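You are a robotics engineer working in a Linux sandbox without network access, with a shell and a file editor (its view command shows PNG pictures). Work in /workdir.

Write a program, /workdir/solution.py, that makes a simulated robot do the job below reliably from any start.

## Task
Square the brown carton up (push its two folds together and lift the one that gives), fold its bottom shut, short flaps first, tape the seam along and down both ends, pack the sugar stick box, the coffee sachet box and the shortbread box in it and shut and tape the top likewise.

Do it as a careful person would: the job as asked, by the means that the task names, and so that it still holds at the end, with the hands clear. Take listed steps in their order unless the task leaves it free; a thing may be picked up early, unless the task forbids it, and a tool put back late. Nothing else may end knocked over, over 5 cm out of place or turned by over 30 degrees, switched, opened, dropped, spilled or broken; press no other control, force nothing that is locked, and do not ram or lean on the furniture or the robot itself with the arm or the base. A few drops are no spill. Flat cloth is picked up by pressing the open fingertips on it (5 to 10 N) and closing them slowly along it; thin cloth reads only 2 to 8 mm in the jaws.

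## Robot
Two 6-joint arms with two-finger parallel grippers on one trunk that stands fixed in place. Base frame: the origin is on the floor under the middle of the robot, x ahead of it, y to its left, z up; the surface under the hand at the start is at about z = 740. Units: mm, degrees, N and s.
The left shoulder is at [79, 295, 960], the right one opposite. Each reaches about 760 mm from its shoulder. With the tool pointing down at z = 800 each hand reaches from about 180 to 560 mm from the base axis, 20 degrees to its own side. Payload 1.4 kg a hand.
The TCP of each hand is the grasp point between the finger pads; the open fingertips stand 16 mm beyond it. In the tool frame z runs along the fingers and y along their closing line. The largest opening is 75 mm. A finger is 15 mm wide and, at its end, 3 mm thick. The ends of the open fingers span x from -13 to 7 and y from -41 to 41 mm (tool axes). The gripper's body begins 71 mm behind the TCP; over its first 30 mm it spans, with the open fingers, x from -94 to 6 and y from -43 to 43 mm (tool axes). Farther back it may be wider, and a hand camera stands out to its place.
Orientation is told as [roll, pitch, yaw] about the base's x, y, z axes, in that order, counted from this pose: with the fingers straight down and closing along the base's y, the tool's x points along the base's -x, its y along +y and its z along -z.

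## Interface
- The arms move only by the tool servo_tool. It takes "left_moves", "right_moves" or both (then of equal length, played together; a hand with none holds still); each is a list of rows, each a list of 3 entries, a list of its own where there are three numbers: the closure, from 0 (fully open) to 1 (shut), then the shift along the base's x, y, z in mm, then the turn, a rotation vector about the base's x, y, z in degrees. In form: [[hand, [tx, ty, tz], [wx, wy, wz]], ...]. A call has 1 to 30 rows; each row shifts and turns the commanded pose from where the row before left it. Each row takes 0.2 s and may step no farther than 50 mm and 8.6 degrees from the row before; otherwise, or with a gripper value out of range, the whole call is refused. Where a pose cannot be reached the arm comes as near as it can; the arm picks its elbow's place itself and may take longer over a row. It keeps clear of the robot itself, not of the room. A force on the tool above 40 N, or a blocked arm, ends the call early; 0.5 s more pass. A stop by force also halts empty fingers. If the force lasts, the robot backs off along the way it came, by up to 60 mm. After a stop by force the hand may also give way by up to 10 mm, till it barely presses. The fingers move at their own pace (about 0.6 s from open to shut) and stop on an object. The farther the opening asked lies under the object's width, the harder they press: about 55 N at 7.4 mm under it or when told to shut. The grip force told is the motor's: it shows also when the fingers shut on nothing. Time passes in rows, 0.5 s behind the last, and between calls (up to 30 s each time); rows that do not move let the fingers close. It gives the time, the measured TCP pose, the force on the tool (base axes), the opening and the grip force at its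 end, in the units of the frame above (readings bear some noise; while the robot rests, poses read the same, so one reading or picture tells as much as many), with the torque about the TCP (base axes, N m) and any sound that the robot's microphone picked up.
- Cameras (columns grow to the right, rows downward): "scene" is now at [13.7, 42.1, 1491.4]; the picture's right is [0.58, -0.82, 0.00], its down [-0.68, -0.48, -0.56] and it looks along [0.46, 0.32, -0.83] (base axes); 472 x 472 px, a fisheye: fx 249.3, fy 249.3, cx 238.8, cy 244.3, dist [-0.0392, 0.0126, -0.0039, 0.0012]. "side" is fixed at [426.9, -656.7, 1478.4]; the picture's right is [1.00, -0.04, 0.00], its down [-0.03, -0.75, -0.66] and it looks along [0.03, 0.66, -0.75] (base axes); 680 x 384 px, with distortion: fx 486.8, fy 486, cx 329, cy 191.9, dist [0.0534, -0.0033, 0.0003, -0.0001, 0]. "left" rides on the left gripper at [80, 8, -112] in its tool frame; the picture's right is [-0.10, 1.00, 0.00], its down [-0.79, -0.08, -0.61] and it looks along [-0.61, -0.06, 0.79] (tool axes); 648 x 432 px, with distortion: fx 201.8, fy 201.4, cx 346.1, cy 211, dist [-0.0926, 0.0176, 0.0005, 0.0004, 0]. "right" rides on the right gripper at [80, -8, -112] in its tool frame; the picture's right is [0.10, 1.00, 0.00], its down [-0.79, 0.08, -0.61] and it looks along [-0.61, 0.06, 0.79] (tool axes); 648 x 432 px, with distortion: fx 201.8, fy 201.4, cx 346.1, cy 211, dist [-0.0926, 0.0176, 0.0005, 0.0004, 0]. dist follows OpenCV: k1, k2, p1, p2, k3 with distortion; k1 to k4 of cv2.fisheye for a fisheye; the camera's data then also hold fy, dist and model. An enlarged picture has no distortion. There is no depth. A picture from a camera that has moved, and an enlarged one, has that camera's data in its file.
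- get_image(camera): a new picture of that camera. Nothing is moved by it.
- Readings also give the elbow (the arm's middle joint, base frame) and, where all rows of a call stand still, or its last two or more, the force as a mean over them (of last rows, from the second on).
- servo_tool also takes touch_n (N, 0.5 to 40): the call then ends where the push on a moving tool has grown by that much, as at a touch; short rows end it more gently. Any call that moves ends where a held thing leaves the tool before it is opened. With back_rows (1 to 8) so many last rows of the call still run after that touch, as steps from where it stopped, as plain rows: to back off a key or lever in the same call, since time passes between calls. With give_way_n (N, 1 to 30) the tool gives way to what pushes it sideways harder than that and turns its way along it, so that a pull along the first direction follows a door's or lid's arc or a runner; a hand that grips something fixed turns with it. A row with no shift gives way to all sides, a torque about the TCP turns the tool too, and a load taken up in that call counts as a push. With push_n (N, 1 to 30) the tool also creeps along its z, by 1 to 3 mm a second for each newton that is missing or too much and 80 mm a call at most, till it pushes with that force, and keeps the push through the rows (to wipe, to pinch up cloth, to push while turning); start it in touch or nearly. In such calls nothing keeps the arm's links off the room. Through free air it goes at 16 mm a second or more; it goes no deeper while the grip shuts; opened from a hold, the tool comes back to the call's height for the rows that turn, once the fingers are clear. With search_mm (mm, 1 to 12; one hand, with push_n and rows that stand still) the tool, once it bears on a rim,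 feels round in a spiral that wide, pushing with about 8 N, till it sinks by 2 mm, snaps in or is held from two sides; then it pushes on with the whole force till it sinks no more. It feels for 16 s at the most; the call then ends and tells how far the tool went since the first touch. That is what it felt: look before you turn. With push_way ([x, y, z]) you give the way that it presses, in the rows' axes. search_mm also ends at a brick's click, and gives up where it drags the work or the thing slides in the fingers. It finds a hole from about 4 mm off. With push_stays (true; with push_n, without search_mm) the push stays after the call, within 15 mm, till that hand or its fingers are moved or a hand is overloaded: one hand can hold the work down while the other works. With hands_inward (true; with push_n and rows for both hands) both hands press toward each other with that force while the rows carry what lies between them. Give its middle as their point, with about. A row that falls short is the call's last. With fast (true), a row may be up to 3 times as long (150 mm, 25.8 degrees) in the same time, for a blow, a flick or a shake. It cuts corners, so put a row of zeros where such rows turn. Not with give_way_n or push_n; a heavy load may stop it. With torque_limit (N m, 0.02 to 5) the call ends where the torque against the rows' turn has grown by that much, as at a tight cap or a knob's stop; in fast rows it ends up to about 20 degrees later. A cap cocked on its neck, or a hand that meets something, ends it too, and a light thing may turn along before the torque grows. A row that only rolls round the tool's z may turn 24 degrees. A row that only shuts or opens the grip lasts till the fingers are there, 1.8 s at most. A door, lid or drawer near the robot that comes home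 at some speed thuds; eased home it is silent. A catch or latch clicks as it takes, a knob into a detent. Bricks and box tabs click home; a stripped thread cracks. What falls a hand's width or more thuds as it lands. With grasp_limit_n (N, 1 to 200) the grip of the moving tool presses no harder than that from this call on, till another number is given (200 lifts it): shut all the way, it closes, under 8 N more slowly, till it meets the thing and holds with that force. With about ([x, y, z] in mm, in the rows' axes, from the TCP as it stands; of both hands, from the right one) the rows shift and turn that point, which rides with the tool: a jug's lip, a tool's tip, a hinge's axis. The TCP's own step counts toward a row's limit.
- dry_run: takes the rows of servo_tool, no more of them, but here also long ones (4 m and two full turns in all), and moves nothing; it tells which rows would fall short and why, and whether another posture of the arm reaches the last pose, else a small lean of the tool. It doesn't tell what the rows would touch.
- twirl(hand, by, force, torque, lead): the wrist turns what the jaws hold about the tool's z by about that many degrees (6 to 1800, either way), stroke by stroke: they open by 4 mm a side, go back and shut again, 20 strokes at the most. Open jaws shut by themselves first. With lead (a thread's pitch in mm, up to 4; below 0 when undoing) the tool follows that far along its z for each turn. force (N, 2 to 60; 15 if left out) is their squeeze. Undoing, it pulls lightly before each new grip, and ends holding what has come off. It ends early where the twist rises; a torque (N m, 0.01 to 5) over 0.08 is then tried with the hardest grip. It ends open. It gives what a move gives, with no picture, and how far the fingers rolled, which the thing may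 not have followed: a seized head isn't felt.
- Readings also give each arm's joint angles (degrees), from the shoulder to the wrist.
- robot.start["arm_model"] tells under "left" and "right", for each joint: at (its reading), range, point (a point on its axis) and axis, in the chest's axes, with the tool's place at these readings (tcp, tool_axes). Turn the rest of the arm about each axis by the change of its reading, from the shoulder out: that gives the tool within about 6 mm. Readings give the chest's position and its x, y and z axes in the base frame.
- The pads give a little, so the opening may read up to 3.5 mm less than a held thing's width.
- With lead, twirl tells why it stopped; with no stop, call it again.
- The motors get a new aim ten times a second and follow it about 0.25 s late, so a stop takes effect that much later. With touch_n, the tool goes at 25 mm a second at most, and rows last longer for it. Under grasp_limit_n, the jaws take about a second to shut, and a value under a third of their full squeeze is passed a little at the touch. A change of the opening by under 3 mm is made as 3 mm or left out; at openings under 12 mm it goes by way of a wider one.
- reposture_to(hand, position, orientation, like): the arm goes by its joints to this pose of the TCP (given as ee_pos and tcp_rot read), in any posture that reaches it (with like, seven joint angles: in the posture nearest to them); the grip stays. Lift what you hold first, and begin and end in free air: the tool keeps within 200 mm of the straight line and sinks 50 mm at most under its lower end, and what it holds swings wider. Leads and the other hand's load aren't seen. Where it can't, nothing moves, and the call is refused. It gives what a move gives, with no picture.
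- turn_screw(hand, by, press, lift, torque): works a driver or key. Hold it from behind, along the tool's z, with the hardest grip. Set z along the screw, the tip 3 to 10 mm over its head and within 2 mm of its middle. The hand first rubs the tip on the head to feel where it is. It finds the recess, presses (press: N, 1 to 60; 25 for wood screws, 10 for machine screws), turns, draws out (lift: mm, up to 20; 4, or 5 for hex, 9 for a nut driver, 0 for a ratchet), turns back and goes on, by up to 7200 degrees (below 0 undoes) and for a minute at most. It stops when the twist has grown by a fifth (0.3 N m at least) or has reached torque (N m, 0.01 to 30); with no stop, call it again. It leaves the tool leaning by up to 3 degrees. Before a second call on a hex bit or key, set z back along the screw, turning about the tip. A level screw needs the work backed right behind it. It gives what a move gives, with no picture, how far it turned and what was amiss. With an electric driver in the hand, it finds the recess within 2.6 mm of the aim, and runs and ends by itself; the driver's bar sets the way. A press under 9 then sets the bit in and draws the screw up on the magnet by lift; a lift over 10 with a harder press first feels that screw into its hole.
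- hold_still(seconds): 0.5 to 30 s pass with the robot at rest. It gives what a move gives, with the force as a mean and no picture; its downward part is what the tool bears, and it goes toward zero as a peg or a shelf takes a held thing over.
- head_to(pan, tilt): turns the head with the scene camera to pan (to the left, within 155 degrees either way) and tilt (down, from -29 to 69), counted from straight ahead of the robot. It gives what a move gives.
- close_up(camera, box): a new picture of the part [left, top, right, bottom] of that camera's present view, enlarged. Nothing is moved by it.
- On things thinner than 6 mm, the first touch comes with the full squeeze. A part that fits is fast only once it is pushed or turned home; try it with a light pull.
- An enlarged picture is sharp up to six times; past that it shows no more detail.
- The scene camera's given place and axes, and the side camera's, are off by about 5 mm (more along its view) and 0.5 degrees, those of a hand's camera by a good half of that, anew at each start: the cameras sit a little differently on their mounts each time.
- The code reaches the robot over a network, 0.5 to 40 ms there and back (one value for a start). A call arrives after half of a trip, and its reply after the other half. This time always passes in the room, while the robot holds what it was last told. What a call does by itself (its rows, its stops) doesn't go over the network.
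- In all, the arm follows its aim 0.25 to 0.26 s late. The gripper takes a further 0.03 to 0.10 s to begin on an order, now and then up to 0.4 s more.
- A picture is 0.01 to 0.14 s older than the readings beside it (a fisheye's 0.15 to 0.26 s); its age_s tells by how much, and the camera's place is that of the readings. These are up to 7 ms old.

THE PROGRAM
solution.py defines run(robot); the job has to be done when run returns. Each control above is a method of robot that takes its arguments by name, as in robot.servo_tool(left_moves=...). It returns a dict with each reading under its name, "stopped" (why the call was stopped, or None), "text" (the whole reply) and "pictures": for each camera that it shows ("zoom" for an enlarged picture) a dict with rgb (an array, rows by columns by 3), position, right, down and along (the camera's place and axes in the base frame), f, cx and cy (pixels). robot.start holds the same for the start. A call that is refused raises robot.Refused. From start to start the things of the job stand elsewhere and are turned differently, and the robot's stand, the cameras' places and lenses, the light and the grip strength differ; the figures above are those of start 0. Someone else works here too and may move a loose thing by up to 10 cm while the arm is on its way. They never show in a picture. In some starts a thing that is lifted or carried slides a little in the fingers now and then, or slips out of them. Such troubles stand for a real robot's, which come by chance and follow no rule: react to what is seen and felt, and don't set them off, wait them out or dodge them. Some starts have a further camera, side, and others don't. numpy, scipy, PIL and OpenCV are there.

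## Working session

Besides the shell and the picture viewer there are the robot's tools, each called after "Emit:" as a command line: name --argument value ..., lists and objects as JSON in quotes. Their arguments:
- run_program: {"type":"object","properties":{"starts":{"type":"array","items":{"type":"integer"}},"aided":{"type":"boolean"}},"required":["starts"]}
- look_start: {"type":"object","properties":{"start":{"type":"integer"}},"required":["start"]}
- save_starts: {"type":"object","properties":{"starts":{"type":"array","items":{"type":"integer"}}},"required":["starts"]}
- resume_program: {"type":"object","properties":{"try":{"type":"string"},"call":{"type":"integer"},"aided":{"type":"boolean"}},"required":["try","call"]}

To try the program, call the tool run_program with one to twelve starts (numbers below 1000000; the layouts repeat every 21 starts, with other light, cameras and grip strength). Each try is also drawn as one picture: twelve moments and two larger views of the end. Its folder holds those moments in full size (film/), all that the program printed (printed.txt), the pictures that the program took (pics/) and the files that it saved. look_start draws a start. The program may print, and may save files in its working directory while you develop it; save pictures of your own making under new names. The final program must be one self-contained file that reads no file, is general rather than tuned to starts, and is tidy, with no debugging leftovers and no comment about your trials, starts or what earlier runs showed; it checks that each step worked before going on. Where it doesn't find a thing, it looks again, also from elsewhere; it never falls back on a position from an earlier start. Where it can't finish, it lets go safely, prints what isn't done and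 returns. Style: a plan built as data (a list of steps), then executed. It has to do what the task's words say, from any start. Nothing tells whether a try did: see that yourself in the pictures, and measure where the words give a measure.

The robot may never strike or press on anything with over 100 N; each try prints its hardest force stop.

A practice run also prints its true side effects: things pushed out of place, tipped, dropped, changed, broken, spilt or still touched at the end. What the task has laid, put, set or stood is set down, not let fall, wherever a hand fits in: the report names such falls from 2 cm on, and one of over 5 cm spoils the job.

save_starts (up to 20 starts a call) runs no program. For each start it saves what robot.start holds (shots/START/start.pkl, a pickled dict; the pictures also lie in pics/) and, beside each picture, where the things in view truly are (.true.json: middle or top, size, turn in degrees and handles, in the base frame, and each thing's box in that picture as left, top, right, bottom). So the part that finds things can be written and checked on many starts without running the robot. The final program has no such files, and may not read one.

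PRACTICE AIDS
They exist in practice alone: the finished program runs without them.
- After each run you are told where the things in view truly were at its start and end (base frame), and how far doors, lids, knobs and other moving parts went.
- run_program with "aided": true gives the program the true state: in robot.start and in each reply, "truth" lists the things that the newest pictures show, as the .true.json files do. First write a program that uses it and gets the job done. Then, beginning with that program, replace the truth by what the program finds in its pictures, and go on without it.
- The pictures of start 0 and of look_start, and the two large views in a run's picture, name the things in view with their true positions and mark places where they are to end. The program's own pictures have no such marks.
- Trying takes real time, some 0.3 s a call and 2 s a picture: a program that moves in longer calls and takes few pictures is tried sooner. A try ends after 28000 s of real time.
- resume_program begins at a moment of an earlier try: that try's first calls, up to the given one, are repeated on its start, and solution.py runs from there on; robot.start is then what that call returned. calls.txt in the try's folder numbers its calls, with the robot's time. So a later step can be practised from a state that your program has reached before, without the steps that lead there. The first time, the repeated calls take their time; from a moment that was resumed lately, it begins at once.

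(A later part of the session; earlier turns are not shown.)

```bash
cd /workdir; sed -n 1,500p src/e_job.py
```

```text
# ---------------------------------------------------------------- the job

def close_to(pose, other, distance=10.0, angle=5.0):
    return np.linalg.norm(pose.p - other.p) < distance and np.linalg.norm(turn_between(pose.R, other.R)) < angle


def wedge(carton, pitch, lean):
    """Fingers coming down from over the carton's left end, closing across it."""
    return rot(carton.a, pitch) @ rot(carton.n, -lean) @ pointing(-Z, -carton.a)


def on_left_flap(carton, angle, force=0.0, gap=0.0):
    radius, pitch, lean, swing = lookup(angle, [(30, 69, 16, 38, 16), (60, 65, 14, 38, 12), (90, 62, 8, 35, 5), (120, 64, 2, 30, 0), (150, 70, 0, 26, 0)])
    return pressing(carton.flap('left'), angle, radius, 0 * Z, rot(Z, swing) @ wedge(carton, pitch, lean), force, gap, 0.75)


def on_right_flap(carton, angle, force=0.0, gap=0.0):
    direction, tilt, roll = lookup(angle, [(10, 78, 26, -62), (98, 100, 18, -75)])
    return pressing(carton.flap('right'), angle, 62, 46 * carton.n, tilted(carton.yaw + direction, tilt, roll), force, gap)


def on_front_flap(carton, angle, force=0.0, gap=0.0):
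    return pressing(carton.flap('front'), angle, np.interp(angle, (30, 90), (66, 58)), 60 * carton.a, tilted(carton.yaw + 115, 42), force, gap)


def on_back_flap(carton, angle, force=0.0, gap=0.0):
    """Parted jaws, the farther finger on the back flap and the nearer one over the front flap."""
    flap, spot = carton.flap('back'), np.array([0, 26, 14.0])
    point = flap.hinge - 75 * carton.a + 61 * flap.along(angle) + (4 + gap) * flap.outward(angle)
    return placed(point, wedge(carton, -8, 44), spot, PARTED).pushing(-flap.outward(angle) * force * 72 / 61, spot)


def over_both_flaps(carton, pitch=0.0):
    return placed(carton.on_top(-75, 0, 6), wedge(carton, pitch, 42), grip=PARTED)


def by_long_flap(carton, side, angle=0.0):
    return pinching(carton.flap(side), angle, -103 * carton.a, 68 * carton.a, 65)


def by_handle(carton, angle=0.0, side='back'):
    """The grasp on a long flap by which the open carton is held and carried."""
    return pinching(carton.flap(side), angle, -30 * carton.a, 50 * carton.a, 68)


def by_right_flap(carton, angle=0.0):
    return pinching(carton.flap('right'), angle, 0 * Z, 35 * carton.n)


def box_grasp(box, way, lean):
    """Jaws across a box, the fingers leaning along it, one way or the other."""
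    along = way * box.axes[:, 0]
    R = rot(np.cross(Z, along), -lean) @ pointing(-Z, -along)
    return Pose(box.centre + (box.size[2] / 2 - 8) * Z - 8 * along, R, OPEN)


def dragging(arm, point, force=0 * Z):
    """One fingertip of the parted jaws on top of a thing, the arm stretched as need be."""
    R, spot = tilted(heading(point - arm.base), 25, -55 * arm.sign), TIP + [0, 17 * arm.sign, 0]
    pose = arm.eased(placed(point, R, spot, 0.6), spot, 10)
    return arm.firmly(pose, force, spot, 72) if force.any() else pose


def towing(box, way, direction):
    """Where a fingertip tows a box by one end, and where its middle gets. It swings round gently, as a pull across the box would tip it."""
    axis, arm = heading(way * box.axes[:, 0]), box.size[0] / 2 - 38
    swing = np.clip(wrapped(direction - axis), -45, 45)
    point = box.centre + box.axes @ [way * arm, -way * swing / 5, box.size[2] / 2]
    for _ in range(11):
        yield point, point - arm * toward(axis)
        swing = np.clip(wrapped(direction - axis), -45, 45)
        point, axis = point + 20 * toward(axis + swing), axis + swing / 4


# where the carton is worked on and the gun is laid (x, y, yaw): with room enough, and with the instruction sheet close by
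PLACES = {'squaring': [(432, -218, -78), (385, -225, -87)], 'folding': [(440, -80, -42), (408, -140, -50)],
          'taping': [(440, -80, -35), (378, -162, -52)], 'lying': [(466, -77, -50), (432, -100, -64)],
          'packing': [(426, -62, -42), (405, -105, -47)], 'gun': [(455, -422, 55), (385, -490, 45)]}
# how far the roller lies across the seam from where the joints tell, by the gun's lean
WRIST_GIVE = [(-22, -8), (12, 0), (35, 3), (54, 9)]
FACING = -8
# joint angles, like those of the job, at which each hand's camera is shown the things on the table
POSTURES = {
    'left': [(45, 55, 52, 62, 90, 40), (20, 40, 80, 40, 85, -15), (15, 30, 100, 25, 50, 5), (35, 25, 105, 15, 70, 70),
             (60, 15, 130, -30, 110, 90), (55, 20, 105, 35, 110, 40), (40, 20, 115, 10, 105, 10), (45, 25, 105, 15, 105, -45),
             (40, 5, 145, -25, 110, -5), (65, -5, 160, -25, 130, -65), (35, -10, 135, 15, 105, 15), (30, 0, 145, -15, 90, 25)],
    'right': [(-35, 40, 85, 60, 70, 80), (5, 20, 110, 25, 95, -30), (20, 25, 100, 40, 100, 0), (30, 30, 100, 0, 75, -20),
              (85, 5, 145, -40, 150, 65), (30, 40, 75, 55, 60, -100), (25, 30, 100, 45, 40, -95), (20, 35, 90, 40, 50, -55),
              (0, 40, 70, 65, 100, -65), (-20, 35, 80, 60, 60, -55), (-25, 45, 80, 30, 40, -45), (-35, 40, 85, 30, 45, -105)]}
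BRACE = 0.85
PACKING_LEAN = 22
LEANS = (PACKING_LEAN, 30, 42, 6)
# where each box goes: across the carton, how far the hand leans off the wall, and on which other box
PACKING = {'sugar stick box': (37, 8, None), 'coffee sachet box': (-33, -7, None), 'shortbread box': (-30, -4, 'coffee sachet box')}


class Job:
    def __init__(self, robot):
        self.body = Body(robot)
        self.left, self.right = self.body.arms
        self.go, self.move = self.body.go, self.body.move
        self.eyes = Eyes(self.body)
        self.room = self.carton = self.gun = self.gun_home = self.gun_hold = self.gun_in_hand = self.box_in_hand = None
        self.goods, self.packed, self.strokes = {}, {}, 0
        self.offset = self.trim = 0 * Z

    # ------------------------------------------------------------ looking and getting there

    def obstacles(self):
        things = [self.gun, *self.goods.values(), *(self.room.fixtures if self.room else [])]
        return [box for box in things if box is not None] + (self.carton.panels() if self.carton else [])

    def travel(self, arm, goal):
        self.body.travel(arm, goal, self.obstacles())

    def park(self, *arms):
        for arm in arms or self.body.arms:
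            goal = Pose(np.array([260, -520.0 * arm.sign, 980]), tilted(-25 * arm.sign, 25), OPEN)
            if not close_to(arm.pose, goal):
                self.travel(arm, goal)

    def gripping(self, arm):
        return arm.aim.grip == SHUT and self.body.opening(arm) > 1.2

    def idle(self, arm):
        return not arm.pose.wrench.any() and not self.gripping(arm)

    def search(self, what, see, known):
        """What a look finds. Failing that, look all over the table and from elsewhere, idle hands out of the way."""
        thing = see(not known)
        for pan in (FACING, FACING + 25, FACING - 25):
            if thing is not None:
                return thing
            for arm in filter(self.idle, self.body.arms):
                self.park(arm)
            self.eyes.face(pan)
            thing = see(True)
            if pan != FACING:
                self.eyes.face(FACING)
        if thing is None:
            raise Trouble(f'the {what} is not to be seen')
        return thing

    def see_carton(self):
        self.carton = self.search('carton', partial(self.eyes.carton, self.carton), self.carton)
        return self.carton

    def see_gun(self):
        self.gun = self.search('tape gun', partial(self.eyes.gun, self.gun), self.gun)
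        return self.gun

    def see_goods(self):
        guesses = {name: self.goods.get(name) for name in GOODS if name not in self.packed}
        self.goods = self.search(' or '.join(guesses), partial(self.eyes.goods, guesses, self.carton), all(guesses.values()))
        return self.goods

    def see_things(self):
        return np.array([thing.centre for thing in (self.see_carton(), *self.see_goods().values(), self.see_gun())])

    def approach(self, see, poses):
        """Bring hands to their poses by a thing, and follow it if it has been moved meanwhile."""
        for _ in range(5):
            thing = see()
            behind = {arm: pose for arm, pose in poses(thing).items() if not close_to(arm.pose, pose, 15, 7)}
            if not behind:
                return thing
            for arm, pose in behind.items():
                self.travel(arm, pose)
        raise Trouble('the thing does not stay in its place')

    def rise(self, arm):
        """Lift a hand that is in or by the carton straight up over its flaps."""
        if self.carton and np.linalg.norm((arm.pose.p - self.carton.centre)[:2]) < 170:
            self.go(arm, arm.eased(arm.pose.shifted(max(0, self.carton.centre[2] + 175 - arm.pose.p[2]) * Z)))

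    def let_go(self):
        """Put down what the hands hold, and take them clear."""
        for arm in self.body.arms[::-1]:
            pose, push = self.body.measured(arm).gripping(arm.aim.grip), arm.pose.wrench[:3]
            if self.body.opening(arm) < 12:
                arm.unload()
            with suppress(Trouble):
                if len(arm.load):
                    self.go(arm, arm.bearing(pose), arm.bearing(arm.eased(pose.shifted(70 * Z))))
                elif self.gripping(arm):
                    self.go(arm, pose, *[pose.gripping(HALF)] * 2, arm.eased(pose.gripping(HALF).backed(70)))
                else:
                    self.go(arm, pose, arm.eased(pose.shifted(-70 * unit(push)) if push.any() else pose.backed(70)))
                self.rise(arm)
            if len(arm.load):
                with suppress(Trouble):
                    self.rest_gun() if arm is self.right else self.put_box(*self.box_in_hand)
        for arm in self.body.arms:
            with suppress(Trouble):
                self.park(arm)

    def together(self, stages, **options):
        """Lead both hands through stages, each of which has a pose for either."""
        self.move({arm: [stage[arm] for stage in stages] for arm in self.body.arms}, **options)

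    def settle(self, arm, pose):
        """Correct the aim until the hand has really got to a pose; gives the correction."""
        shift = np.zeros(3)
        for _ in range(3):
            self.go(arm, pose.shifted(shift), step=12)
            error = pose.p - self.body.measured(arm).p
            if np.linalg.norm(error) < 4:
                break
            if np.linalg.norm(error) > 30:
                raise Trouble(f'the {arm.side} hand is held back')
            shift = shift + error
        return shift

    # ------------------------------------------------------------ holding flaps

    def shut_on_flap(self, arm, *path):
        try:
            self.go(arm, *path, grasp_limit_n=200)
        except Slipped:
            self.go(arm, path[-1], step=10)
        if not 1.2 < self.body.opening(arm) < 6:
            raise Trouble(f'the {arm.side} hand has not got the flap (jaws at {self.body.opening(arm)} mm)')

    def take_flap(self, arm, pose):
        self.go(arm, pose.backed(70).gripping(OPEN), pose.gripping(OPEN))
        self.shut_on_flap(arm, pose.gripping(HALF), pose)

    def leave_flap(self, arm, back=80):
        pose = arm.pose.relaxed().gripping(0.55)
        self.go(arm, arm.pose.relaxed(), pose, pose, pose.backed(back))

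    def bend(self, arm, grasp, start, end):
        self.go(arm, *[grasp(angle) for angle in np.linspace(start, end, 6)[1:]], turn=4.5)
        hand = self.body.measured(arm)
        print('   bend', start, end, self.body.opening(arm), (hand.p - arm.pose.p).round(), np.linalg.norm(turn_between(hand.R, arm.pose.R)).round())
        if not 1.2 < self.body.opening(arm) < 7.5:
            raise Trouble('the flap does not bend')

    def crease(self, side, start):
        """Bend the long flap in the left hand so far in, and for so long, that it stays half shut."""
        grasp = partial(by_long_flap, self.carton, side)
        self.bend(self.left, grasp, start, 66)
        self.carton.flaps[side] = 37.0
        self.body.wait(10)
        self.bend(self.left, grasp, 66, 38)
        self.leave_flap(self.left, 75)

    def push_flap(self, arm, touch, start, end, brace=BRACE):
        """Push a flap over as hard as it takes, while the other hand holds the carton against a share of the push."""
        base = self.body.arms[arm is self.left]
        holding, shift, extra = base.pose, 0 * Z, 0.0; trace = []
        rest = self.body.measured(base).p
        self.go(arm, touch(start, 0, 4), step=8)
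        for angle in np.linspace(start, end, round((end - start) / 12) + 1):
            for _ in range(3):
                pose = touch(angle, np.interp(angle - start, (0, 12 + start / 2, 45, 120), (3.5, 8.5, 8.5, 5)) + extra)
                against = holding.pushing(-brace * pose.wrench[:3] * [1, 1, 0], holding.R.T @ (pose.p + pose.R @ TIP - holding.p))
                self.move({arm: [pose.shifted(shift)], base: [against]}, step=10)
                lag = pose.p - self.body.measured(arm).p + self.body.measured(base).p - rest
                push = unit(pose.wrench[:3])
                behind = lag @ push
                if np.linalg.norm(lag - min(behind, 0) * push) > 35:
                    raise Trouble('the flap is stuck')
                extra = np.clip(extra + behind / 6, -2, 5) if angle > start else 0.0
                shift = 0.8 * shift + 0.5 * (lag - behind * push)
                trace.append(round(behind))
                if behind < 8:
                    break
        print('   push', start, end, trace)
        self.go(base, holding)
        return shift

    # ------------------------------------------------------------ steps

    def survey(self):
        self.park()
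        self.eyes.face(FACING)
        self.eyes.learn_wood()
        self.eyes.calibrate()
        self.room = self.eyes.room()
        self.see_things()
        self.gun_home = self.gun

    def calibrate_hand(self, side):
        """Learn where a hand truly is from what its camera shows in many postures."""
        body, arm = self.body, getattr(self, side)
        views, hands, before = [], [], self.see_things()
        for posture in np.array(POSTURES[side], float):
            if arm.gaps([posture], OPEN, self.obstacles()).min() > 25:
                self.travel(arm, arm.pose_at(posture, OPEN))
                body.wait(.5)
                views.append(self.eyes.hand_view(arm))
                hands.append(body.read(arm))
        self.park(arm)
        if np.linalg.norm(self.see_things() - before, axis=1).max() > 8:
            raise Trouble('a thing has been moved meanwhile')
        fit = self.eyes.calibrate_hand(arm, views, hands, self.carton, self.goods, self.gun)
        print('   hand', side, len(views), round(fit, 2), arm.offsets, np.linalg.norm([arm.error(q)[:3] for q in arm.postures], axis=1).round())
        body.resync(arm, OPEN)
        if fit < .6:
            raise Trouble(f'the {side} hand sees the things elsewhere than the head does')

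    def best_grasp(self, box, leans, others):
        """The way and lean at which the left hand takes a box best, or None."""
        left, rated = self.left, []
        for way, lean in ((way, lean) for lean in leans for way in (1, -1)):
            pose = box_grasp(box, way, lean)
            reach = min(left.margin(pose.shifted(height * Z)) for height in (0, 70))
            if reach > 6:
                room = left.gaps([left.joints(pose)], OPEN, others).min()
                rated.append((min(reach, 20) + 3 * min(room, 6) - abs(lean - PACKING_LEAN) / 10, room, way, lean))
        return max(rated)[2:] if rated and max(rated)[1] > -6 else None

    def others(self, name):
        return [box for box in self.obstacles() if box is not self.goods[name]]

    def spot(self, purpose):
        roomy, cramped = np.array(PLACES[purpose], float)
        room = min([sheet.distance(np.array([440, -200, TABLE])) for sheet in self.room.fixtures], default=np.inf)
        return roomy + (cramped - roomy) * np.interp(room, (125, 235), (1, 0))

    def place(self, purpose):
        return Carton(*self.spot(purpose), tip=90 * (purpose == 'lying'))

    def squaring_place(self):
        """The nearest place of the flat carton at which both hands have room to square it up."""
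        carton, spot, slack = self.carton, self.spot('squaring'), np.array([17, 22, 2])
        x, y, yaw = np.clip([carton.x, carton.y, carton.yaw], spot - slack, spot + slack)
        return replace(carton, x=max(x, self.room.front + 100), y=y, yaw=yaw)

    def work_space(self):
        """Boxes that cover the table where the carton is going to be handled, and where goods are to be towed."""
        carton, boxes = self.carton, []
        for box in self.goods.values():
            if self.best_grasp(box, LEANS, []) is None:
                way = heading(self.left.base - box.centre)
                boxes.append(on_table(*(box.centre + 100 * toward(way))[:2], way, (200, 130, 100)))
        if carton.corner < 60:
            place = self.squaring_place()
            stages = [carton.between(place, k) for k in (0, .5, 1)]
            boxes += [on_table(stage.x, stage.y, stage.yaw, (LENGTH + WIDTH + 20, 290, 100)) for stage in stages]
            boxes.append(on_table(*place.at(-LENGTH)[:2], place.yaw, (90, 110, 100)))
            carton = place.standing_at(place.at(-WIDTH / 2 - 14))
        stages = [carton.between(self.place('folding'), k) for k in (0, .5, 1)]
        return boxes + [on_table(stage.x, stage.y, stage.yaw, (LENGTH + 50, 280, 100)) for stage in stages]

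    def well_placed(self, box, others):
        return (min(space.distance(box.points(4)).min() for space in self.work_space()) > 0
                and self.best_grasp(box, [PACKING_LEAN], others) is not None)

    def free_places(self, name):
        """Places for a box where it is out of the way and easy to take, the nearest first."""
        box, others, places = self.goods[name], self.others(name), []
        for x in np.arange(self.room.front + 50, 600, 25):
            for y in np.arange(100, self.room.left - 50, 25):
                for yaw in (0, -45, -90, 45):
                    place = on_table(x, y, yaw, box.size)
                    roomy = on_table(x, y, yaw, box.size + [30, 75, 0]).points(5)
                    corners = place.points()
                    if (corners[:, 0].min() > self.room.front + 20 and corners[:, 1].max() < self.room.left - 20
                            and all(other.distance(roomy).min() > 0 for other in others)):
                        places.append(place)
        places.sort(key=lambda place: np.linalg.norm(place.centre - box.centre))
        return (place for place in places if self.well_placed(replace(place, size=place.size + [30, 30, 0]), others))

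    def take_box(self, name, leans):
        """Lift a box with the left hand, aiming aside if a finger lands on it; gives the lean of the grasp."""
        left = self.left

        def choice(goods):
            way_and_lean = self.best_grasp(goods[name], leans, self.others(name))
            if way_and_lean is None:
                raise Trouble(f'the {name} cannot be taken where it is')
            return way_and_lean

        def above(height, goods):
            return {left: box_grasp(goods[name], *choice(goods)).shifted(height * Z)}

        self.approach(self.see_goods, partial(above, 75))
        for aside in (0, 10, -10, 20, -20):
            self.go(left, above(45, self.goods)[left], step=10)
            goods = self.approach(self.see_goods, partial(above, 45))
            box, (way, lean) = goods[name], choice(goods)
            pose = box_grasp(box, way, lean).shifted(aside * box.axes[:, 1])
            self.go(left, pose.shifted(45 * Z), pose, step=14)
            if self.body.measured(left).p[2] < pose.p[2] + 12:
                break
        self.go(left, pose.gripping(SHUT), grasp_limit_n=18)
        if abs(self.body.opening(left) + 2 - box.size[1:]).min() > 6:
            self.go(left, pose, pose, pose.shifted(70 * Z))
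            raise Trouble(f'the left hand has not got the {name}')
        balls = box.centre + np.outer((-40, 0, 40), box.axes[:, 0])
        left.load = np.c_[(balls - pose.p) @ pose.R, [28] * 3]
        left.weight, left.mass_centre = GOODS_WEIGHT, left.load[1, :3]
        self.box_in_hand = name, self.goods.pop(name), lean
        self.go(left, left.bearing(pose.gripping(SHUT).shifted(70 * Z)), step=15)
        return lean

    def set_box_down(self, pose, nudge=0 * Z):
        left = self.left
        pose = pose.gripping(SHUT)
        above = left.eased(pose.shifted(45 * Z), spare=16)
        shift = self.settle(left, left.bearing(above))
        self.go(left, *[left.bearing(left.eased(pose.shifted(shift + 10 * Z + way))) for way in (0, nudge)],
                left.eased(pose.shifted(shift * [1, 1, 0] + nudge - 3 * Z)), step=8)
        left.unload()
        pose = left.pose.gripping(1 - (self.body.opening(left) + 13) / JAWS)
        self.go(left, pose, pose, pose, above.gripping(pose.grip), step=12)

    def put_box(self, name, place, lean):
        """Set the box in the left hand down on the table."""
        left, poses = self.left, [box_grasp(place, way, lean) for way in (1, -1)]
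        pose = max(poses, key=lambda pose: min(left.margin(pose), left.margin(pose.shifted(70 * Z))))
        self.travel(left, pose.gripping(SHUT).shifted(70 * Z))
        self.set_box_down(pose)
        self.goods[name] = place

    def drag_nearer(self, name):
        """Tow a box that is out of reach toward the left arm by a fingertip on its top."""
        def plan(goods):
            box, others, rated = goods[name], self.others(name), []
            for arm, way, aside in product(self.body.arms, (1, -1), range(-75, 76, 15)):
                points = []
                for point, middle in towing(box, way, heading(self.left.base - box.centre) + aside):
                    if (min(arm.margin(dragging(arm, point + height * Z)) for height in (0, 50)) < 4
                            or min(other.distance(point + 8 * Z) for other in others) < 40
                            or middle[0] < self.room.front + 70 or middle[1] > self.room.left - 70):
                        break
                    points = points + [point]
                    before, after = (np.linalg.norm((place - self.left.base)[:2]) for place in (box.centre, middle))
                    if len(points) > 3 and after < before - 15:
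                        stretch = np.linalg.norm(points - arm.base, axis=1).max()
                        rated.append((max(after, 500) + max(stretch, 650) + 2 * len(points), arm, points))
            if not rated:
                raise Trouble(f'the {name} is out of reach')
            return min(rated, key=lambda option: option[0])[1:]

        def waiting(goods):
            arm, points = plan(goods)
            return {arm: dragging(arm, points[0] + 50 * Z)}

        arm, points = plan(self.approach(self.see_goods, waiting))
        shift = self.settle(arm, dragging(arm, points[0] + 25 * Z)) * [1, 1, 0]
        points = [point + shift for point in points]
        self.go(arm, dragging(arm, points[0] + 8 * Z), dragging(arm, points[0], -4 * Z), step=9)
        self.go(arm, *[dragging(arm, point, 1.5 * unit(point - last) - 4 * Z) for last, point in zip(points, points[1:])], step=12)
        self.go(arm, dragging(arm, points[-1]), dragging(arm, points[-1] + 50 * Z))

    def tidy_goods(self):
        """Move the goods that are in the carton's way or out of reach."""
        for _ in range(12):
            goods = self.see_goods()
            astray = [name for name, box in goods.items() if not self.well_placed(box, self.others(name))]
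            if not astray:
                return
            astray.sort(key=lambda name: np.linalg.norm(goods[name].centre - self.left.base))
            handy = [name for name in astray if self.best_grasp(goods[name], LEANS, self.others(name))]
            name, place = next(((name, place) for name in handy for place in self.free_places(name)), (None, None))
            if name:
                self.put_box(name, place, self.take_box(name, LEANS))
            elif handy == astray:
                raise Trouble(f'there is no room for the {astray[0]}')
            else:
                self.drag_nearer(next(name for name in astray if name not in handy))
            self.park()
        raise Trouble('the goods are not ready')

    def put_in(self, name):
        """Set a box down at the right end of the carton, clear of the left flap; gives the height at which its top then lies over the floor."""
        left, (across, roll, under) = self.left, PACKING[name]
        self.take_box(name, [PACKING_LEAN])
        carton, size, floor = self.see_carton(), GOODS[name], self.packed.get(under, 0)
        top = floor + size[1] + size[2] - self.body.opening(left) - 2

        def over(u, n, t, roll=0.0):
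            return left.eased(Pose(carton.at(u, n, t), rot(carton.a, roll) @ wedge(carton, 0, PACKING_LEAN)))

        depth = -SHORT_HINGE + BOARD / 2 + floor + size[2] - 8 + abs(roll) * .45
        entry = [over(5, 0, 195), over(15, 0, 140), over(30, 0, 100), over(36, across * .5, depth + 65, roll * .5)]
        self.travel(left, entry[0])
        self.go(left, *map(left.bearing, entry[1:]), step=14)
        self.set_box_down(over(38, across, depth, roll), 14 * carton.a)
        self.go(left, *[pose.gripping(left.pose.grip) for pose in entry[:0:-1]], over(5, 0, 175).gripping(left.pose.grip), step=16)
        self.park()
        return top

    def pack(self, name):
        top = GOODS[name][2]
        for _ in range(3):
            if self.eyes.shows_inside(self.see_carton(), name):
                self.packed[name] = top
                self.goods.pop(name, None)
                return
            self.tidy_goods()
            top = self.put_in(name)
        raise Trouble(f'the {name} is not in the carton')

    def slide_carton(self):
```

```bash
cd /workdir; sed -n 501,980p src/e_job.py; cat src/f_run.py
```

```text
        """Slide the flat carton to its place under a fingertip of each hand."""
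        def fingers(carton, height=0.0, press=0.0, goal=None):
            poses = {}
            for arm in self.body.arms:
                point = carton.at(120 * arm.sign) * [1, 1, 0]
                pull = 0 * Z if goal is None else goal.at(120 * arm.sign) * [1, 1, 0] - point
                poses[arm] = dragging(arm, point + (TABLE + 11 + height) * Z, 4.5 * pull / max(np.linalg.norm(pull), 10) - press * Z)
            return poses

        for _ in range(4):
            if self.see_carton().near(self.squaring_place(), 16, 4):
                return
            carton = self.approach(self.see_carton, lambda carton: fingers(carton, 40))
            place = self.squaring_place()
            beyond = carton.between(place, 2)
            self.together([fingers(carton, 8), fingers(carton, 0, 8)], step=9)
            self.together([fingers(carton.between(place, k), 0, 8, beyond) for k in np.linspace(0, 1, 6)], step=10)
            self.together([fingers(place, 0, 8), fingers(place), fingers(place, 40)], step=12)
            self.carton = place
        raise Trouble('the carton does not come to its place')

    def square_up(self):
        """Push the two folds together, lift the one that gives, and crease the tube well past square."""
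        left, right = self.left, self.right

        def hands(carton):
            """Where the left fold is to be pushed to, the finger that stops it there, and the one by the right fold."""
            a, away = carton.a, np.cross(Z, carton.a)
            reach = LENGTH / 2 + WIDTH / 2 * cos_sin(carton.corner)[0]
            stop = carton.at(-reach - 14) * [1, 1, 0] + TABLE * Z
            upright = pointing(-Z, -away)
            leaning = left.eased(touching(stop - 3 * a, -Z, rot(away, -32) @ upright), TIP, 14).R
            return stop, touching(stop - 3 * a, -Z, leaning), touching(stop + (2 * reach + 36) * a, -Z, rot(away, -4) @ upright)

        def waiting(carton):
            _, backing, lifter = hands(carton)
            return {left: backing.shifted(35 * Z), right: lifter.shifted(35 * Z)}

        carton = self.approach(self.see_carton, waiting)
        a, away = carton.a, np.cross(Z, carton.a)
        stop, backing, lifter = hands(carton)
        R = lifter.R
        self.move({left: [backing.shifted(8 * Z), backing.pushing(-4 * Z), backing.pushing(-14 * Z)],
                   right: [lifter.shifted(8 * Z), lifter.pushing(-3 * Z)]}, step=8)
        backing = replace(backing, p=self.body.measured(left).p)
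        lifter = lifter.shifted((self.body.measured(right).p - lifter.p) * Z)
        self.go(right, lifter.shifted(1.5 * Z), lifter.shifted(1.5 * Z - 31 * a).pushing(-4 * a), step=7)
        lifter = replace(lifter, p=self.body.measured(right).p * [1, 1, 0] + lifter.p * Z)
        spot = np.array([0, 5, 4.0])
        hinge = lifter.p + R @ spot - (WIDTH + 7) * a - 8.5 * Z
        for force, lift in ((12, 10), (18, 15), (23, 19), (26, 23), (26, 33)):
            self.move({left: [backing.pushing(0.7 * force * a - 14 * Z)] * 3,
                       right: [lifter.shifted(lift * Z).pushing(-force * a, spot)] * 3}, step=10)

        def fold(angle):
            c, s = cos_sin(angle)
            return hinge + WIDTH * (a * c + Z * s)

        def squeeze(angle):
            return np.interp(angle, (15, 30, 45, 60, 90), (21, 14, 9, 5.5, 2.5))

        def raising(angle):
            axes = rot(a, np.interp(angle, (30, 90), (0, 26))) @ R
            return placed(fold(angle) + 2 * Z, axes, spot).pushing(unit(stop - fold(angle)) * squeeze(angle), spot)

        def raise_fold(angles):
            self.move({left: [backing.pushing(0.7 * squeeze(angle) * a - min(14, 4 + squeeze(angle)) * Z) for angle in angles],
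                       right: [raising(angle) for angle in angles]}, step=12)

        def creasing(angle, share, down, side):
            axes = rot(a, 26 + 6 * share) @ rot(away, -41 * share + max(0, angle - 90) / 4) @ R
            contact = spot + share * np.array([0, 1, -6])
            place = fold(angle) + BOARD * cos_sin(angle)[1] * a + 2 * Z
            return placed(place, axes, contact).pushing(-side * cos_sin(angle)[1] * a - down * Z, contact)

        raise_fold(range(15, 46, 3))
        if (self.body.measured(right).p - right.pose.p) @ a > 16:
            self.go(right, *[placed(fold(angle) + 25 * a, R, spot) for angle in (45, 30, 15, 5)], step=12)
            raise Trouble('the fold did not give')
        raise_fold(range(50, 91, 5))
        self.go(right, *[creasing(90, k, 2 + 6 * k * k, 2.5) for k in np.linspace(.1, 1, 10)], step=10)
        self.go(left, backing.shifted(10 * Z - 12 * a), backing.shifted(100 * Z - 60 * a), step=15)
        self.carton = replace(carton, corner=135.0).standing_at(stop + (LENGTH / 2 - 60) * a)
        self.park(left)
        self.go(right, *[creasing(angle, 1, 8, 2.5) for angle in np.linspace(90, 140, 10)], step=10)
        self.body.wait(20)
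        self.go(right, *[creasing(angle, 1, 3.5, 1) for angle in np.linspace(140, 95, 8)], step=10)
        self.go(right, right.pose.relaxed().shifted(40 * a + 50 * Z), step=12)
        self.carton = replace(carton, corner=92.0).standing_at(stop + LENGTH / 2 * a)
        self.park(right)
        if not 72 < self.see_carton().corner < 112:
            raise Trouble('the carton does not stay square')

    def lay_down(self):
        """Carry the taped carton between two fingertips and lay it with its open end toward the robot.

        Squeezed off its middle, a carton that stands with its shut end up swings over as it is lifted."""
        def squeezing(point, yaw, force=0.0, gap=0.0):
            poses = {}
            for arm, R in ((self.left, tilted(-70, 50, 30)), (self.right, tilted(*lookup(yaw, [(-80, 60, 45), (-47, 64, 57), (-33, 74, 57)]), 72))):
                inward = -arm.sign * toward(yaw)
                wall = point - (LENGTH / 2 + BOARD + gap) * inward
                poses[arm] = touching(wall, inward, arm.eased(placed(wall, R), TIP).R).pushing(force * (inward + Z / 15))
            return poses

        def spot(carton):
            return carton.at(0, 50, 15) if carton.tip else carton.at(0, -50, -15)

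        for _ in range(3):
            carton = self.see_carton()
            if carton.near(self.place('lying'), 40, 10) if carton.tip else not carton.flaps['back']:
                return
            carton = self.approach(self.see_carton, lambda carton: squeezing(spot(carton), carton.yaw, 0, 40))
            goal = carton.tumbled()[0] if carton.flaps['back'] else carton
            goal = goal.between(self.place('lying'), 1)
            start, end, away = spot(carton), spot(goal), np.cross(Z, goal.a)
            # share of the way, and how far above and short of the straight line
            stages = [(0, 20, 0), (1, 20, 0)] if carton.tip else [(0, 53, -5), (.3, 73, 3), (1, 62, 35), (1, 47, 25)]
            self.together([squeezing(start, carton.yaw, 0, 4), squeezing(start, carton.yaw, 10)], step=8)
            self.together([squeezing(start + (end - start) * share + above * Z - short * away, carton.between(goal, share).yaw, 10)
                           for share, above, short in stages + [(1, -3, 0)]], step=6)
            self.together([squeezing(end, goal.yaw), squeezing(end + 10 * Z, goal.yaw, 0, 40)], step=8)
            self.carton = goal
            self.park()
        raise Trouble('the carton does not come to lie in its place')

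    def hook_flap(self):
        """Raise the lying carton's upper flap on one finger until the jaws can shut on it; gives the carton then."""
        left, hooked = self.left, 20.0 if self.carton.floored else 35.0

        def tipped(carton, by):
            """The carton tipped about its far edge, and drawn a little nearer."""
            c, s = cos_sin(by)
            shift = np.cross(Z, carton.a) * (carton.foot * (1 - c) + (WIDTH / 2 + BOARD) * s - by / 2)
            return replace(carton, tip=90 - by).standing_at(carton.centre + shift)

        def under(carton, by):
            R = by_handle(tipped(carton, hooked)).R
            return Pose(by_handle(tipped(carton, by)).p + np.interp(by, (0, hooked), (-12, JAWS / 2 - 4)) * R[:, 1], R, OPEN)

        carton = self.approach(self.see_carton, lambda carton: {left: under(carton, 0).backed(70)})
        self.go(left, under(carton, 0).backed(65), *[under(carton, by) for by in np.linspace(0, hooked, 5)], step=14)
        pose = by_handle(tipped(carton, hooked))
        self.shut_on_flap(left, *[pose.shifted((1 - k) * (JAWS / 2 - 4) * pose.R[:, 1]).gripping(k) for k in np.linspace(.15, 1, 7)])
        return tipped(carton, hooked)

    def take_handle(self):
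        carton = self.approach(self.see_carton, lambda carton: {self.left: by_handle(carton).backed(75).gripping(OPEN)})
        self.take_flap(self.left, by_handle(carton))
        return carton

    def stand_up(self):
        """Take the lying carton by its upper flap and stand it with that end up."""
        left, pose = self.left, by_handle(self.see_carton())
        start = self.take_handle() if min(left.margin(pose), left.margin(pose.backed(75))) > 7 else self.hook_flap()
        end = start.between(self.place('packing' if start.floored else 'folding'), 1)
        path = [by_handle(start.between(end, k)).shifted(22 * min(1, 4 * k) * Z).pushing(1.2 * Z) for k in np.linspace(0, 1, 9)[1:]]
        self.go(left, *path, step=20, turn=4)
        self.go(left, by_handle(end), step=8)
        self.leave_flap(left)
        self.carton = end
        self.park()
        if self.see_carton().tip:
            raise Trouble('the carton does not stand')

    def move_gun(self, goal):
        """Carry the gun low over the table to another place, unless it is there."""
        right, end = self.right, gun_grasp(goal, FROM_BEHIND)
        for _ in range(3):
            if close_to(gun_grasp(self.see_gun(), FROM_BEHIND), end, 22, 12):
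                return
            gun = self.approach(self.see_gun, lambda gun: {right: gun_grasp(gun, FROM_BEHIND).backed(80).gripping(OPEN)})
            self.take_gun(gun, FROM_BEHIND)
            self.go(right, right.bearing(right.pose.shifted(15 * Z)), right.bearing(end.shifted(15 * Z)), end, turn=5)
            self.leave_gun(goal)
            self.park()
        raise Trouble('the tape gun does not come to its place')

    def take_gun(self, gun, hold):
        right, pose = self.right, gun_grasp(gun, hold)
        self.go(right, pose.backed(70).gripping(OPEN), pose.gripping(OPEN))
        self.go(right, pose.gripping(HALF), pose, grasp_limit_n=200)
        if not 17 < self.body.opening(right) < 28:
            raise Trouble('the right hand has not got the gun')
        right.load = np.c_[in_hand(GUN_BALLS[:, :3], hold), GUN_BALLS[:, 3]]
        right.weight, right.mass_centre, self.gun = GUN_WEIGHT, in_hand(GUN_MASS, hold), None
        self.gun_hold = hold

    def leave_gun(self, place):
        right, pose = self.right, self.right.pose.relaxed().gripping(0.2)
        self.go(right, pose, pose, right.eased(pose.shifted(80 * Z)))
        right.unload()
        self.gun = place

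    def gun_stand(self):
        x, y, yaw = self.spot('gun')
        return on_table(max(x, self.room.front + 145), y, yaw, GUN_SIZE)

    def lay_gun_aside(self):
        """Move the gun to the right if it lies where the carton is to be squared up."""
        place, gun = self.squaring_place(), self.see_gun()
        space = on_table(place.x, place.y, place.yaw, (500, 290, 100))
        while space.distance(np.concatenate(gun_outline(gun.centre, gun.axes))).min() <= 0:
            gun = replace(gun, centre=gun.centre + 30 * place.a)
        self.move_gun(gun)

    def lay_gun_ready(self):
        self.move_gun(self.gun_stand())

    def put_gun_back(self):
        self.move_gun(self.gun_home)

    def spread_long_flaps(self):
        """Bend the long flaps a little outward, as one that leans in bars the short ones."""
        left, right = self.left, self.right
        carton = self.bring_to_fold()
        self.go(right, by_right_flap(carton).pushing(-6 * Z))
        for side in ('back', 'front'):
            grasp = partial(by_handle, carton, side=side)
            if self.idle(left):
                self.travel(left, grasp().backed(75).gripping(OPEN))
                self.take_flap(left, grasp())
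            self.bend(left, grasp, 0, -20)
            self.body.wait(5)
            self.bend(left, grasp, -20, -4)
            self.leave_flap(left)
        self.leave_flap(right)
        self.park()

    def bring_to_fold(self):
        """Draw the carton to its place by the back flap, and take the right flap as well."""
        left, right = self.left, self.right
        self.carton = replace(self.take_handle().between(self.place('folding'), 1), corner=90.0)
        self.go(left, by_handle(self.carton), step=10, turn=3)
        self.settle(left, by_handle(self.carton))
        carton = self.carton = replace(self.see_carton(), corner=90.0)
        if carton.tip or not carton.near(self.place('folding'), 35, 10):
            raise Trouble('the carton does not come to its place')
        self.go(left, by_handle(carton, -4))
        self.travel(right, by_right_flap(carton).backed(75).gripping(OPEN))
        self.take_flap(right, by_right_flap(carton))
        return carton

    def fold_left_flap(self):
        """Bend the left flap in so far that it stays shut, while the right hand holds the carton by the right one."""
        left, right = self.left, self.right
        carton = self.bring_to_fold()
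        self.bend(right, lambda angle: by_right_flap(carton, angle), 0, 22)
        carton.flaps = dict(carton.flaps, right=22.0)
        self.leave_flap(left)
        self.travel(left, on_left_flap(carton, 0, 0, 35))
        carton.flaps['left'] = 146.0
        self.push_flap(left, partial(on_left_flap, carton), 0, 146)
        self.body.wait(15)
        self.go(left, *[on_left_flap(carton, angle, 0, 4) for angle in np.linspace(146, 80, 5)],
                on_left_flap(carton, 60, 0, 30), on_left_flap(carton, 30, 0, 50), step=12)
        carton.flaps['left'] = 86.0

    def fold_right_flap(self):
        """Hold the right flap down until the front flap has come over it."""
        left, right = self.left, self.right
        carton = self.see_carton() if self.idle(right) else self.carton
        if carton.flaps['front']:
            return
        self.travel(left, by_long_flap(carton, 'front').backed(75).gripping(OPEN))
        self.take_flap(left, by_long_flap(carton, 'front'))
        if not self.idle(right):
            self.bend(right, lambda angle: by_right_flap(carton, angle), 22, 10)
            self.leave_flap(right, 60)
        carton.flaps['right'] = 10.0
        self.travel(right, on_right_flap(carton, 10, 0, 28))
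        carton.flaps['right'] = 98.0
        self.push_flap(right, partial(on_right_flap, carton), 10, 98)
        self.body.wait(8)
        self.bend(left, lambda angle: by_long_flap(carton, 'front', angle), 0, 32)
        self.go(right, on_right_flap(carton, 90, 0, 4), right.eased(on_right_flap(carton, 90).shifted(85 * Z), TIP), step=15)
        carton.flaps['right'] = 86.0
        self.crease('front', 32)

    def press_front_flap(self, brace):
        right, carton = self.right, self.carton
        carton.flaps['front'] = 37.0
        self.travel(right, on_front_flap(carton, 36, 0, 30))
        carton.flaps['front'] = 90.0
        self.push_flap(right, partial(on_front_flap, carton), 36, 90, brace)
        self.go(right, on_front_flap(carton, 90, 12), step=8)

    def fold_long_flaps(self):
        """Turn the carton for taping, press the front flap down with the right hand, and crease the back one."""
        left = self.left
        if self.carton.flaps['back']:
            return
        carton = self.approach(self.see_carton, lambda carton: {left: by_long_flap(carton, 'back').backed(75).gripping(OPEN)})
        self.take_flap(left, by_long_flap(carton, 'back'))
        self.carton = carton.between(self.place('taping'), 1)
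        self.go(left, by_long_flap(self.carton, 'back'), step=10, turn=2)
        self.press_front_flap(BRACE)
        self.crease('back', 0)

    def hold_flaps_shut(self):
        """Press the back flap down beside the front one, and level the left hand on both by feeling each."""
        left, right, carton = self.left, self.right, self.see_carton()
        carton.flaps['back'] = 37.0
        if self.idle(right):
            self.press_front_flap(0)
        self.travel(left, on_back_flap(carton, 36, 0, 22))
        carton.flaps['back'] = 90.0
        shift = self.push_flap(left, partial(on_back_flap, carton), 36, 90, 0) * [1, 1, 0]

        def fingertips(pitch):
            self.go(left, left.firmly(over_both_flaps(carton, pitch).shifted(shift), -22 * Z), turn=4)
            hand = self.body.measured(left)
            return [(hand.p + hand.R @ (TIP + side * 26 * Y) - carton.on_top())[2] for side in (1, -1)]

        far, near = fingertips(-9)[0], fingertips(7)[1]
        print('   tips', round(far, 1), round(near, 1))
        if max(far, near) > 25 or abs(far - near) > 12:
            raise Trouble('the long flaps do not shut')
        fingertips(far - near - 1.3)
        self.go(right, on_front_flap(carton, 80, 0, 20), on_front_flap(carton, 60, 0, 40), step=25)

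    def roller(self, u, above, lean, force=0 * Z, across=0.0):
        """The right hand's pose that has the gun's roller at a place by the carton's top."""
        across = across - lookup(lean, WRIST_GIVE)[0] + (0, 6, -6)[self.strokes % 3]
        (spot, hold), point = self.gun_in_hand, self.carton.on_top(u, across, above) + self.offset + self.trim
        poses = [placed(point, hanging(-self.carton.a, lean + more) @ hold, spot) for more in range(0, 14, 2)]
        pose = next((pose for pose in poses if self.right.margin(pose) > 8), poses[-1])
        return self.right.bearing(pose).pushing(force, spot)

    def draw(self, *stages, step=8):
        """Lead the roller through stages. Where it strays, trim the aim; where it bears on the carton, note the surface."""
        self.go(self.right, *[self.roller(*stage) for stage in stages], step=step)
        hand, pose = self.body.measured(self.right), self.right.pose
        error = pose.p - self.trim - hand.p + (pose.R - hand.R) @ self.gun_in_hand[0]
        if np.linalg.norm(error) > 35:
            raise Trouble('the tape gun is held back')
        push = unit(stages[-1][3]) if np.any(stages[-1][3:4]) else 0 * Z
        self.offset = self.offset - push * (error @ push)
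        self.trim = self.trim + 0.8 * (error - push * (error @ push))
        return np.linalg.norm(error)

    def bring_roller(self, *stages):
        """Draw through the air, until the roller is really at the last stage."""
        for _ in range(4):
            if self.draw(*stages) < 3.5:
                return
            stages = stages[-1:]

    def lift_gun(self):
        """Take the gun, and find how it sits in the fingers by setting its roller on the top, off the seam."""
        right = self.right
        gun = self.approach(self.see_gun, lambda gun: {right: gun_grasp(gun, FROM_AHEAD).backed(80).gripping(OPEN)})
        self.take_gun(gun, FROM_AHEAD)
        self.go(right, *[right.bearing(right.pose.shifted(height * Z)) for height in (40, 90)])
        self.gun_in_hand = in_hand(GUN_ROLLER, FROM_AHEAD), FROM_AHEAD
        self.offset = self.trim = 0 * Z
        self.travel(right, self.roller(85, 50, 12, across=-48))
        self.go(right, self.roller(85, 25, 12, across=-48), self.roller(85, 2, 12, -2 * Z, -48), step=7)
        self.body.wait(1)
        hand, (spot, hold) = self.body.measured(right), self.gun_in_hand
        seen = self.eyes.roller(hand, hand.p + hand.R @ spot, hand.R @ hold.T, self.see_carton().on_top(above=ROLLER_RADIUS)[2])
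        if seen is None:
            raise Trouble('the roller is not to be seen on the carton')
        point, axes = seen
        if np.linalg.norm(point - hand.p - hand.R @ spot) > 42:
            raise Trouble('the gun has slid in the fingers')
        self.gun_in_hand = hand.R.T @ (point - hand.p), axes.T @ hand.R
        self.go(right, self.roller(90, 35, 12, across=-40), self.roller(170, 35, 0), self.roller(158, -50, -22))

    def tape_seam(self):
        """Draw tape up the right end, along the seam and down the left end."""
        left, carton, draw = self.left, self.carton, self.draw
        a, n, end = carton.a, carton.n, LENGTH / 2 + BOARD + ROLLER_RADIUS
        for side in (0, 7, -7, 14, -14):
            self.bring_roller((end + 14, -50, -22, 0 * Z, side))
            self.bring_roller((end + 10, -45, -22, 0 * Z, side))
            self.body.sounds = ''
            draw((end, -44, -22, 0 * Z, side), (end, -43, -22, -5 * a, side), step=5)
            draw((end, -30, -22, -6 * a, side), step=4)
            if 'rip' in self.body.sounds:
                break
            draw((end + 14, -34, -22, 0 * Z, side))
        else:
            raise Trouble('the tape does not take')
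        for height in (-56, -30, -10):
            draw((end, height, -22, -5.5 * a, side), step=4)
        self.go(self.right, self.roller(end, 8, -22, -5 * a, side), self.roller(end, 22, -22, -4 * a, side), step=5)
        self.bring_roller((100, 30, -10), (104, 24, 18))
        draw((104, 8, 18), (104, 8, 18), (104, 12, 18, -2 * Z), (104, 12, 18, -6 * Z), step=5)
        draw((114, 12, 18, -6 * Z), step=4)
        draw((82, 12, 18, -6 * Z), step=4)
        draw((52, 12, 20, -6 * Z), step=4)
        lifted = left.pose.relaxed().shifted(8 * Z)
        hold = placed(carton.on_top(-30, 68, 3), tilted(carton.yaw - 45, 52, -45))
        self.go(left, lifted, lifted, lifted.shifted(-35 * a), lifted.shifted(40 * n - 70 * a + 20 * Z).gripping(HALF),
                hold.shifted(70 * n - 60 * a + 35 * Z), hold.shifted(20 * n + 35 * Z), hold.shifted(15 * Z),
                left.firmly(hold, -22 * Z), step=25)
        self.see_carton()
        draw((-36, 12, 35, -6 * Z), step=4)
        draw((-100, 12, 46, -6 * Z), step=4)
        draw((-117, 12, 48, -6 * Z), step=4)
        self.bring_roller((-118, 18, 50), (-end - 14, 20, 52))
        self.bring_roller((-end - 12, -12, 54))
        draw((-end, -12, 54), (-end, -12, 54, 5.2 * a))
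        draw((-end, -32, 54, 5.2 * a), step=4)
        draw((-end, -52, 54, 5.2 * a), step=4)
        self.go(self.right, self.roller(-end, -50, 35, 3 * a), turn=3)
        draw((-end - 30, -50, 35))
        self.go(left, hold.shifted(15 * Z), hold.shifted(70 * n - 60 * a + 35 * Z))
        self.park(left)

    def rest_gun(self):
        right, stand = self.right, self.gun_stand()
        if len(right.load):
            pose = gun_grasp(stand, self.gun_hold)
            self.travel(right, pose.shifted(90 * Z))
            self.go(right, right.bearing(pose.shifted(25 * Z)), pose.shifted(2 * Z), step=15)
            self.leave_gun(stand)
        self.park(right)

    def check_tape(self):
        right, carton = self.right, self.see_carton()
        bare = self.eyes.bare_top(carton)
        self.travel(right, Pose(carton.on_top(235, -60, 70), tilted(carton.yaw + 90, 60, -30), OPEN))
        self.body.wait(.5)
        bare += self.eyes.bare_end(carton, right)
        self.park(right)
        self.strokes = self.strokes + 1 if bare else 0
        if bare:
            raise Trouble(f'{bare} mm of the seam are bare')


# ---------------------------------------------------------------- the plan

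@dataclass(eq=False)
class Step:
    """Something to do, and the steps that lead up to it again after trouble."""
    name: str
    action: Callable
    lead_up: list = field(default_factory=list)


def shutting(end):
    """The steps that fold and tape one end of the carton."""
    ready = Step('lay the tape gun ready', Job.lay_gun_ready)
    hold = Step(f'hold the {end} shut', Job.hold_flaps_shut)
    lift = Step(f'take the tape gun to the {end}', Job.lift_gun, [ready, hold])
    tape = Step(f'tape the {end}', Job.tape_seam, [ready, hold, lift])
    rest = Step(f'lay the tape gun beside the {end}', Job.rest_gun)
    return [ready,
            Step(f'fold the left {end} flap', Job.fold_left_flap, [Step(f'spread the long {end} flaps', Job.spread_long_flaps)]),
            Step(f'fold the right {end} flap', Job.fold_right_flap),
            Step(f'fold the long {end} flaps', Job.fold_long_flaps),
            hold, lift, tape, rest,
            Step(f'see that the {end} is taped', Job.check_tape, [ready, hold, lift, tape, rest])]


CLEARING = [Step('set the goods ready', Job.tidy_goods), Step('lay the tape gun aside', Job.lay_gun_aside),
            Step('slide the carton into place', Job.slide_carton)]
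TIPPING = Step('tip the carton over', Job.lay_down)
PLAN = [
    Step('look round', Job.survey),
    *[Step(f'calibrate the {side} hand', partial(Job.calibrate_hand, side=side)) for side in POSTURES],
    *CLEARING,
    Step('square the carton up', Job.square_up, CLEARING),
    Step('stand the carton bottom up', Job.stand_up),
    *shutting('bottom'),
    TIPPING,
    Step('stand the carton top up', Job.stand_up, [TIPPING]),
    *[Step(f'pack the {name}', partial(Job.pack, name=name)) for name in GOODS],
    *shutting('top'),
    Step('put the tape gun back', Job.put_gun_back),
]
TRIES = 5


def run(robot):
    job, steps, troubles = Job(robot), list(PLAN), Counter()
    while steps:
        step = steps[0]
        try:
            step.action(job)
            del steps[0]
        except Trouble as trouble:
            print(f'Could not {step.name}: {trouble}.')
            job.let_go()
            troubles[step] += 1
            if troubles[step] == TRIES:
                print('Not done:', ', '.join(step.name for step in dict.fromkeys(steps)) + '.')
                return
            steps[:0] = step.lead_up
    print('The carton is packed and taped.')
```

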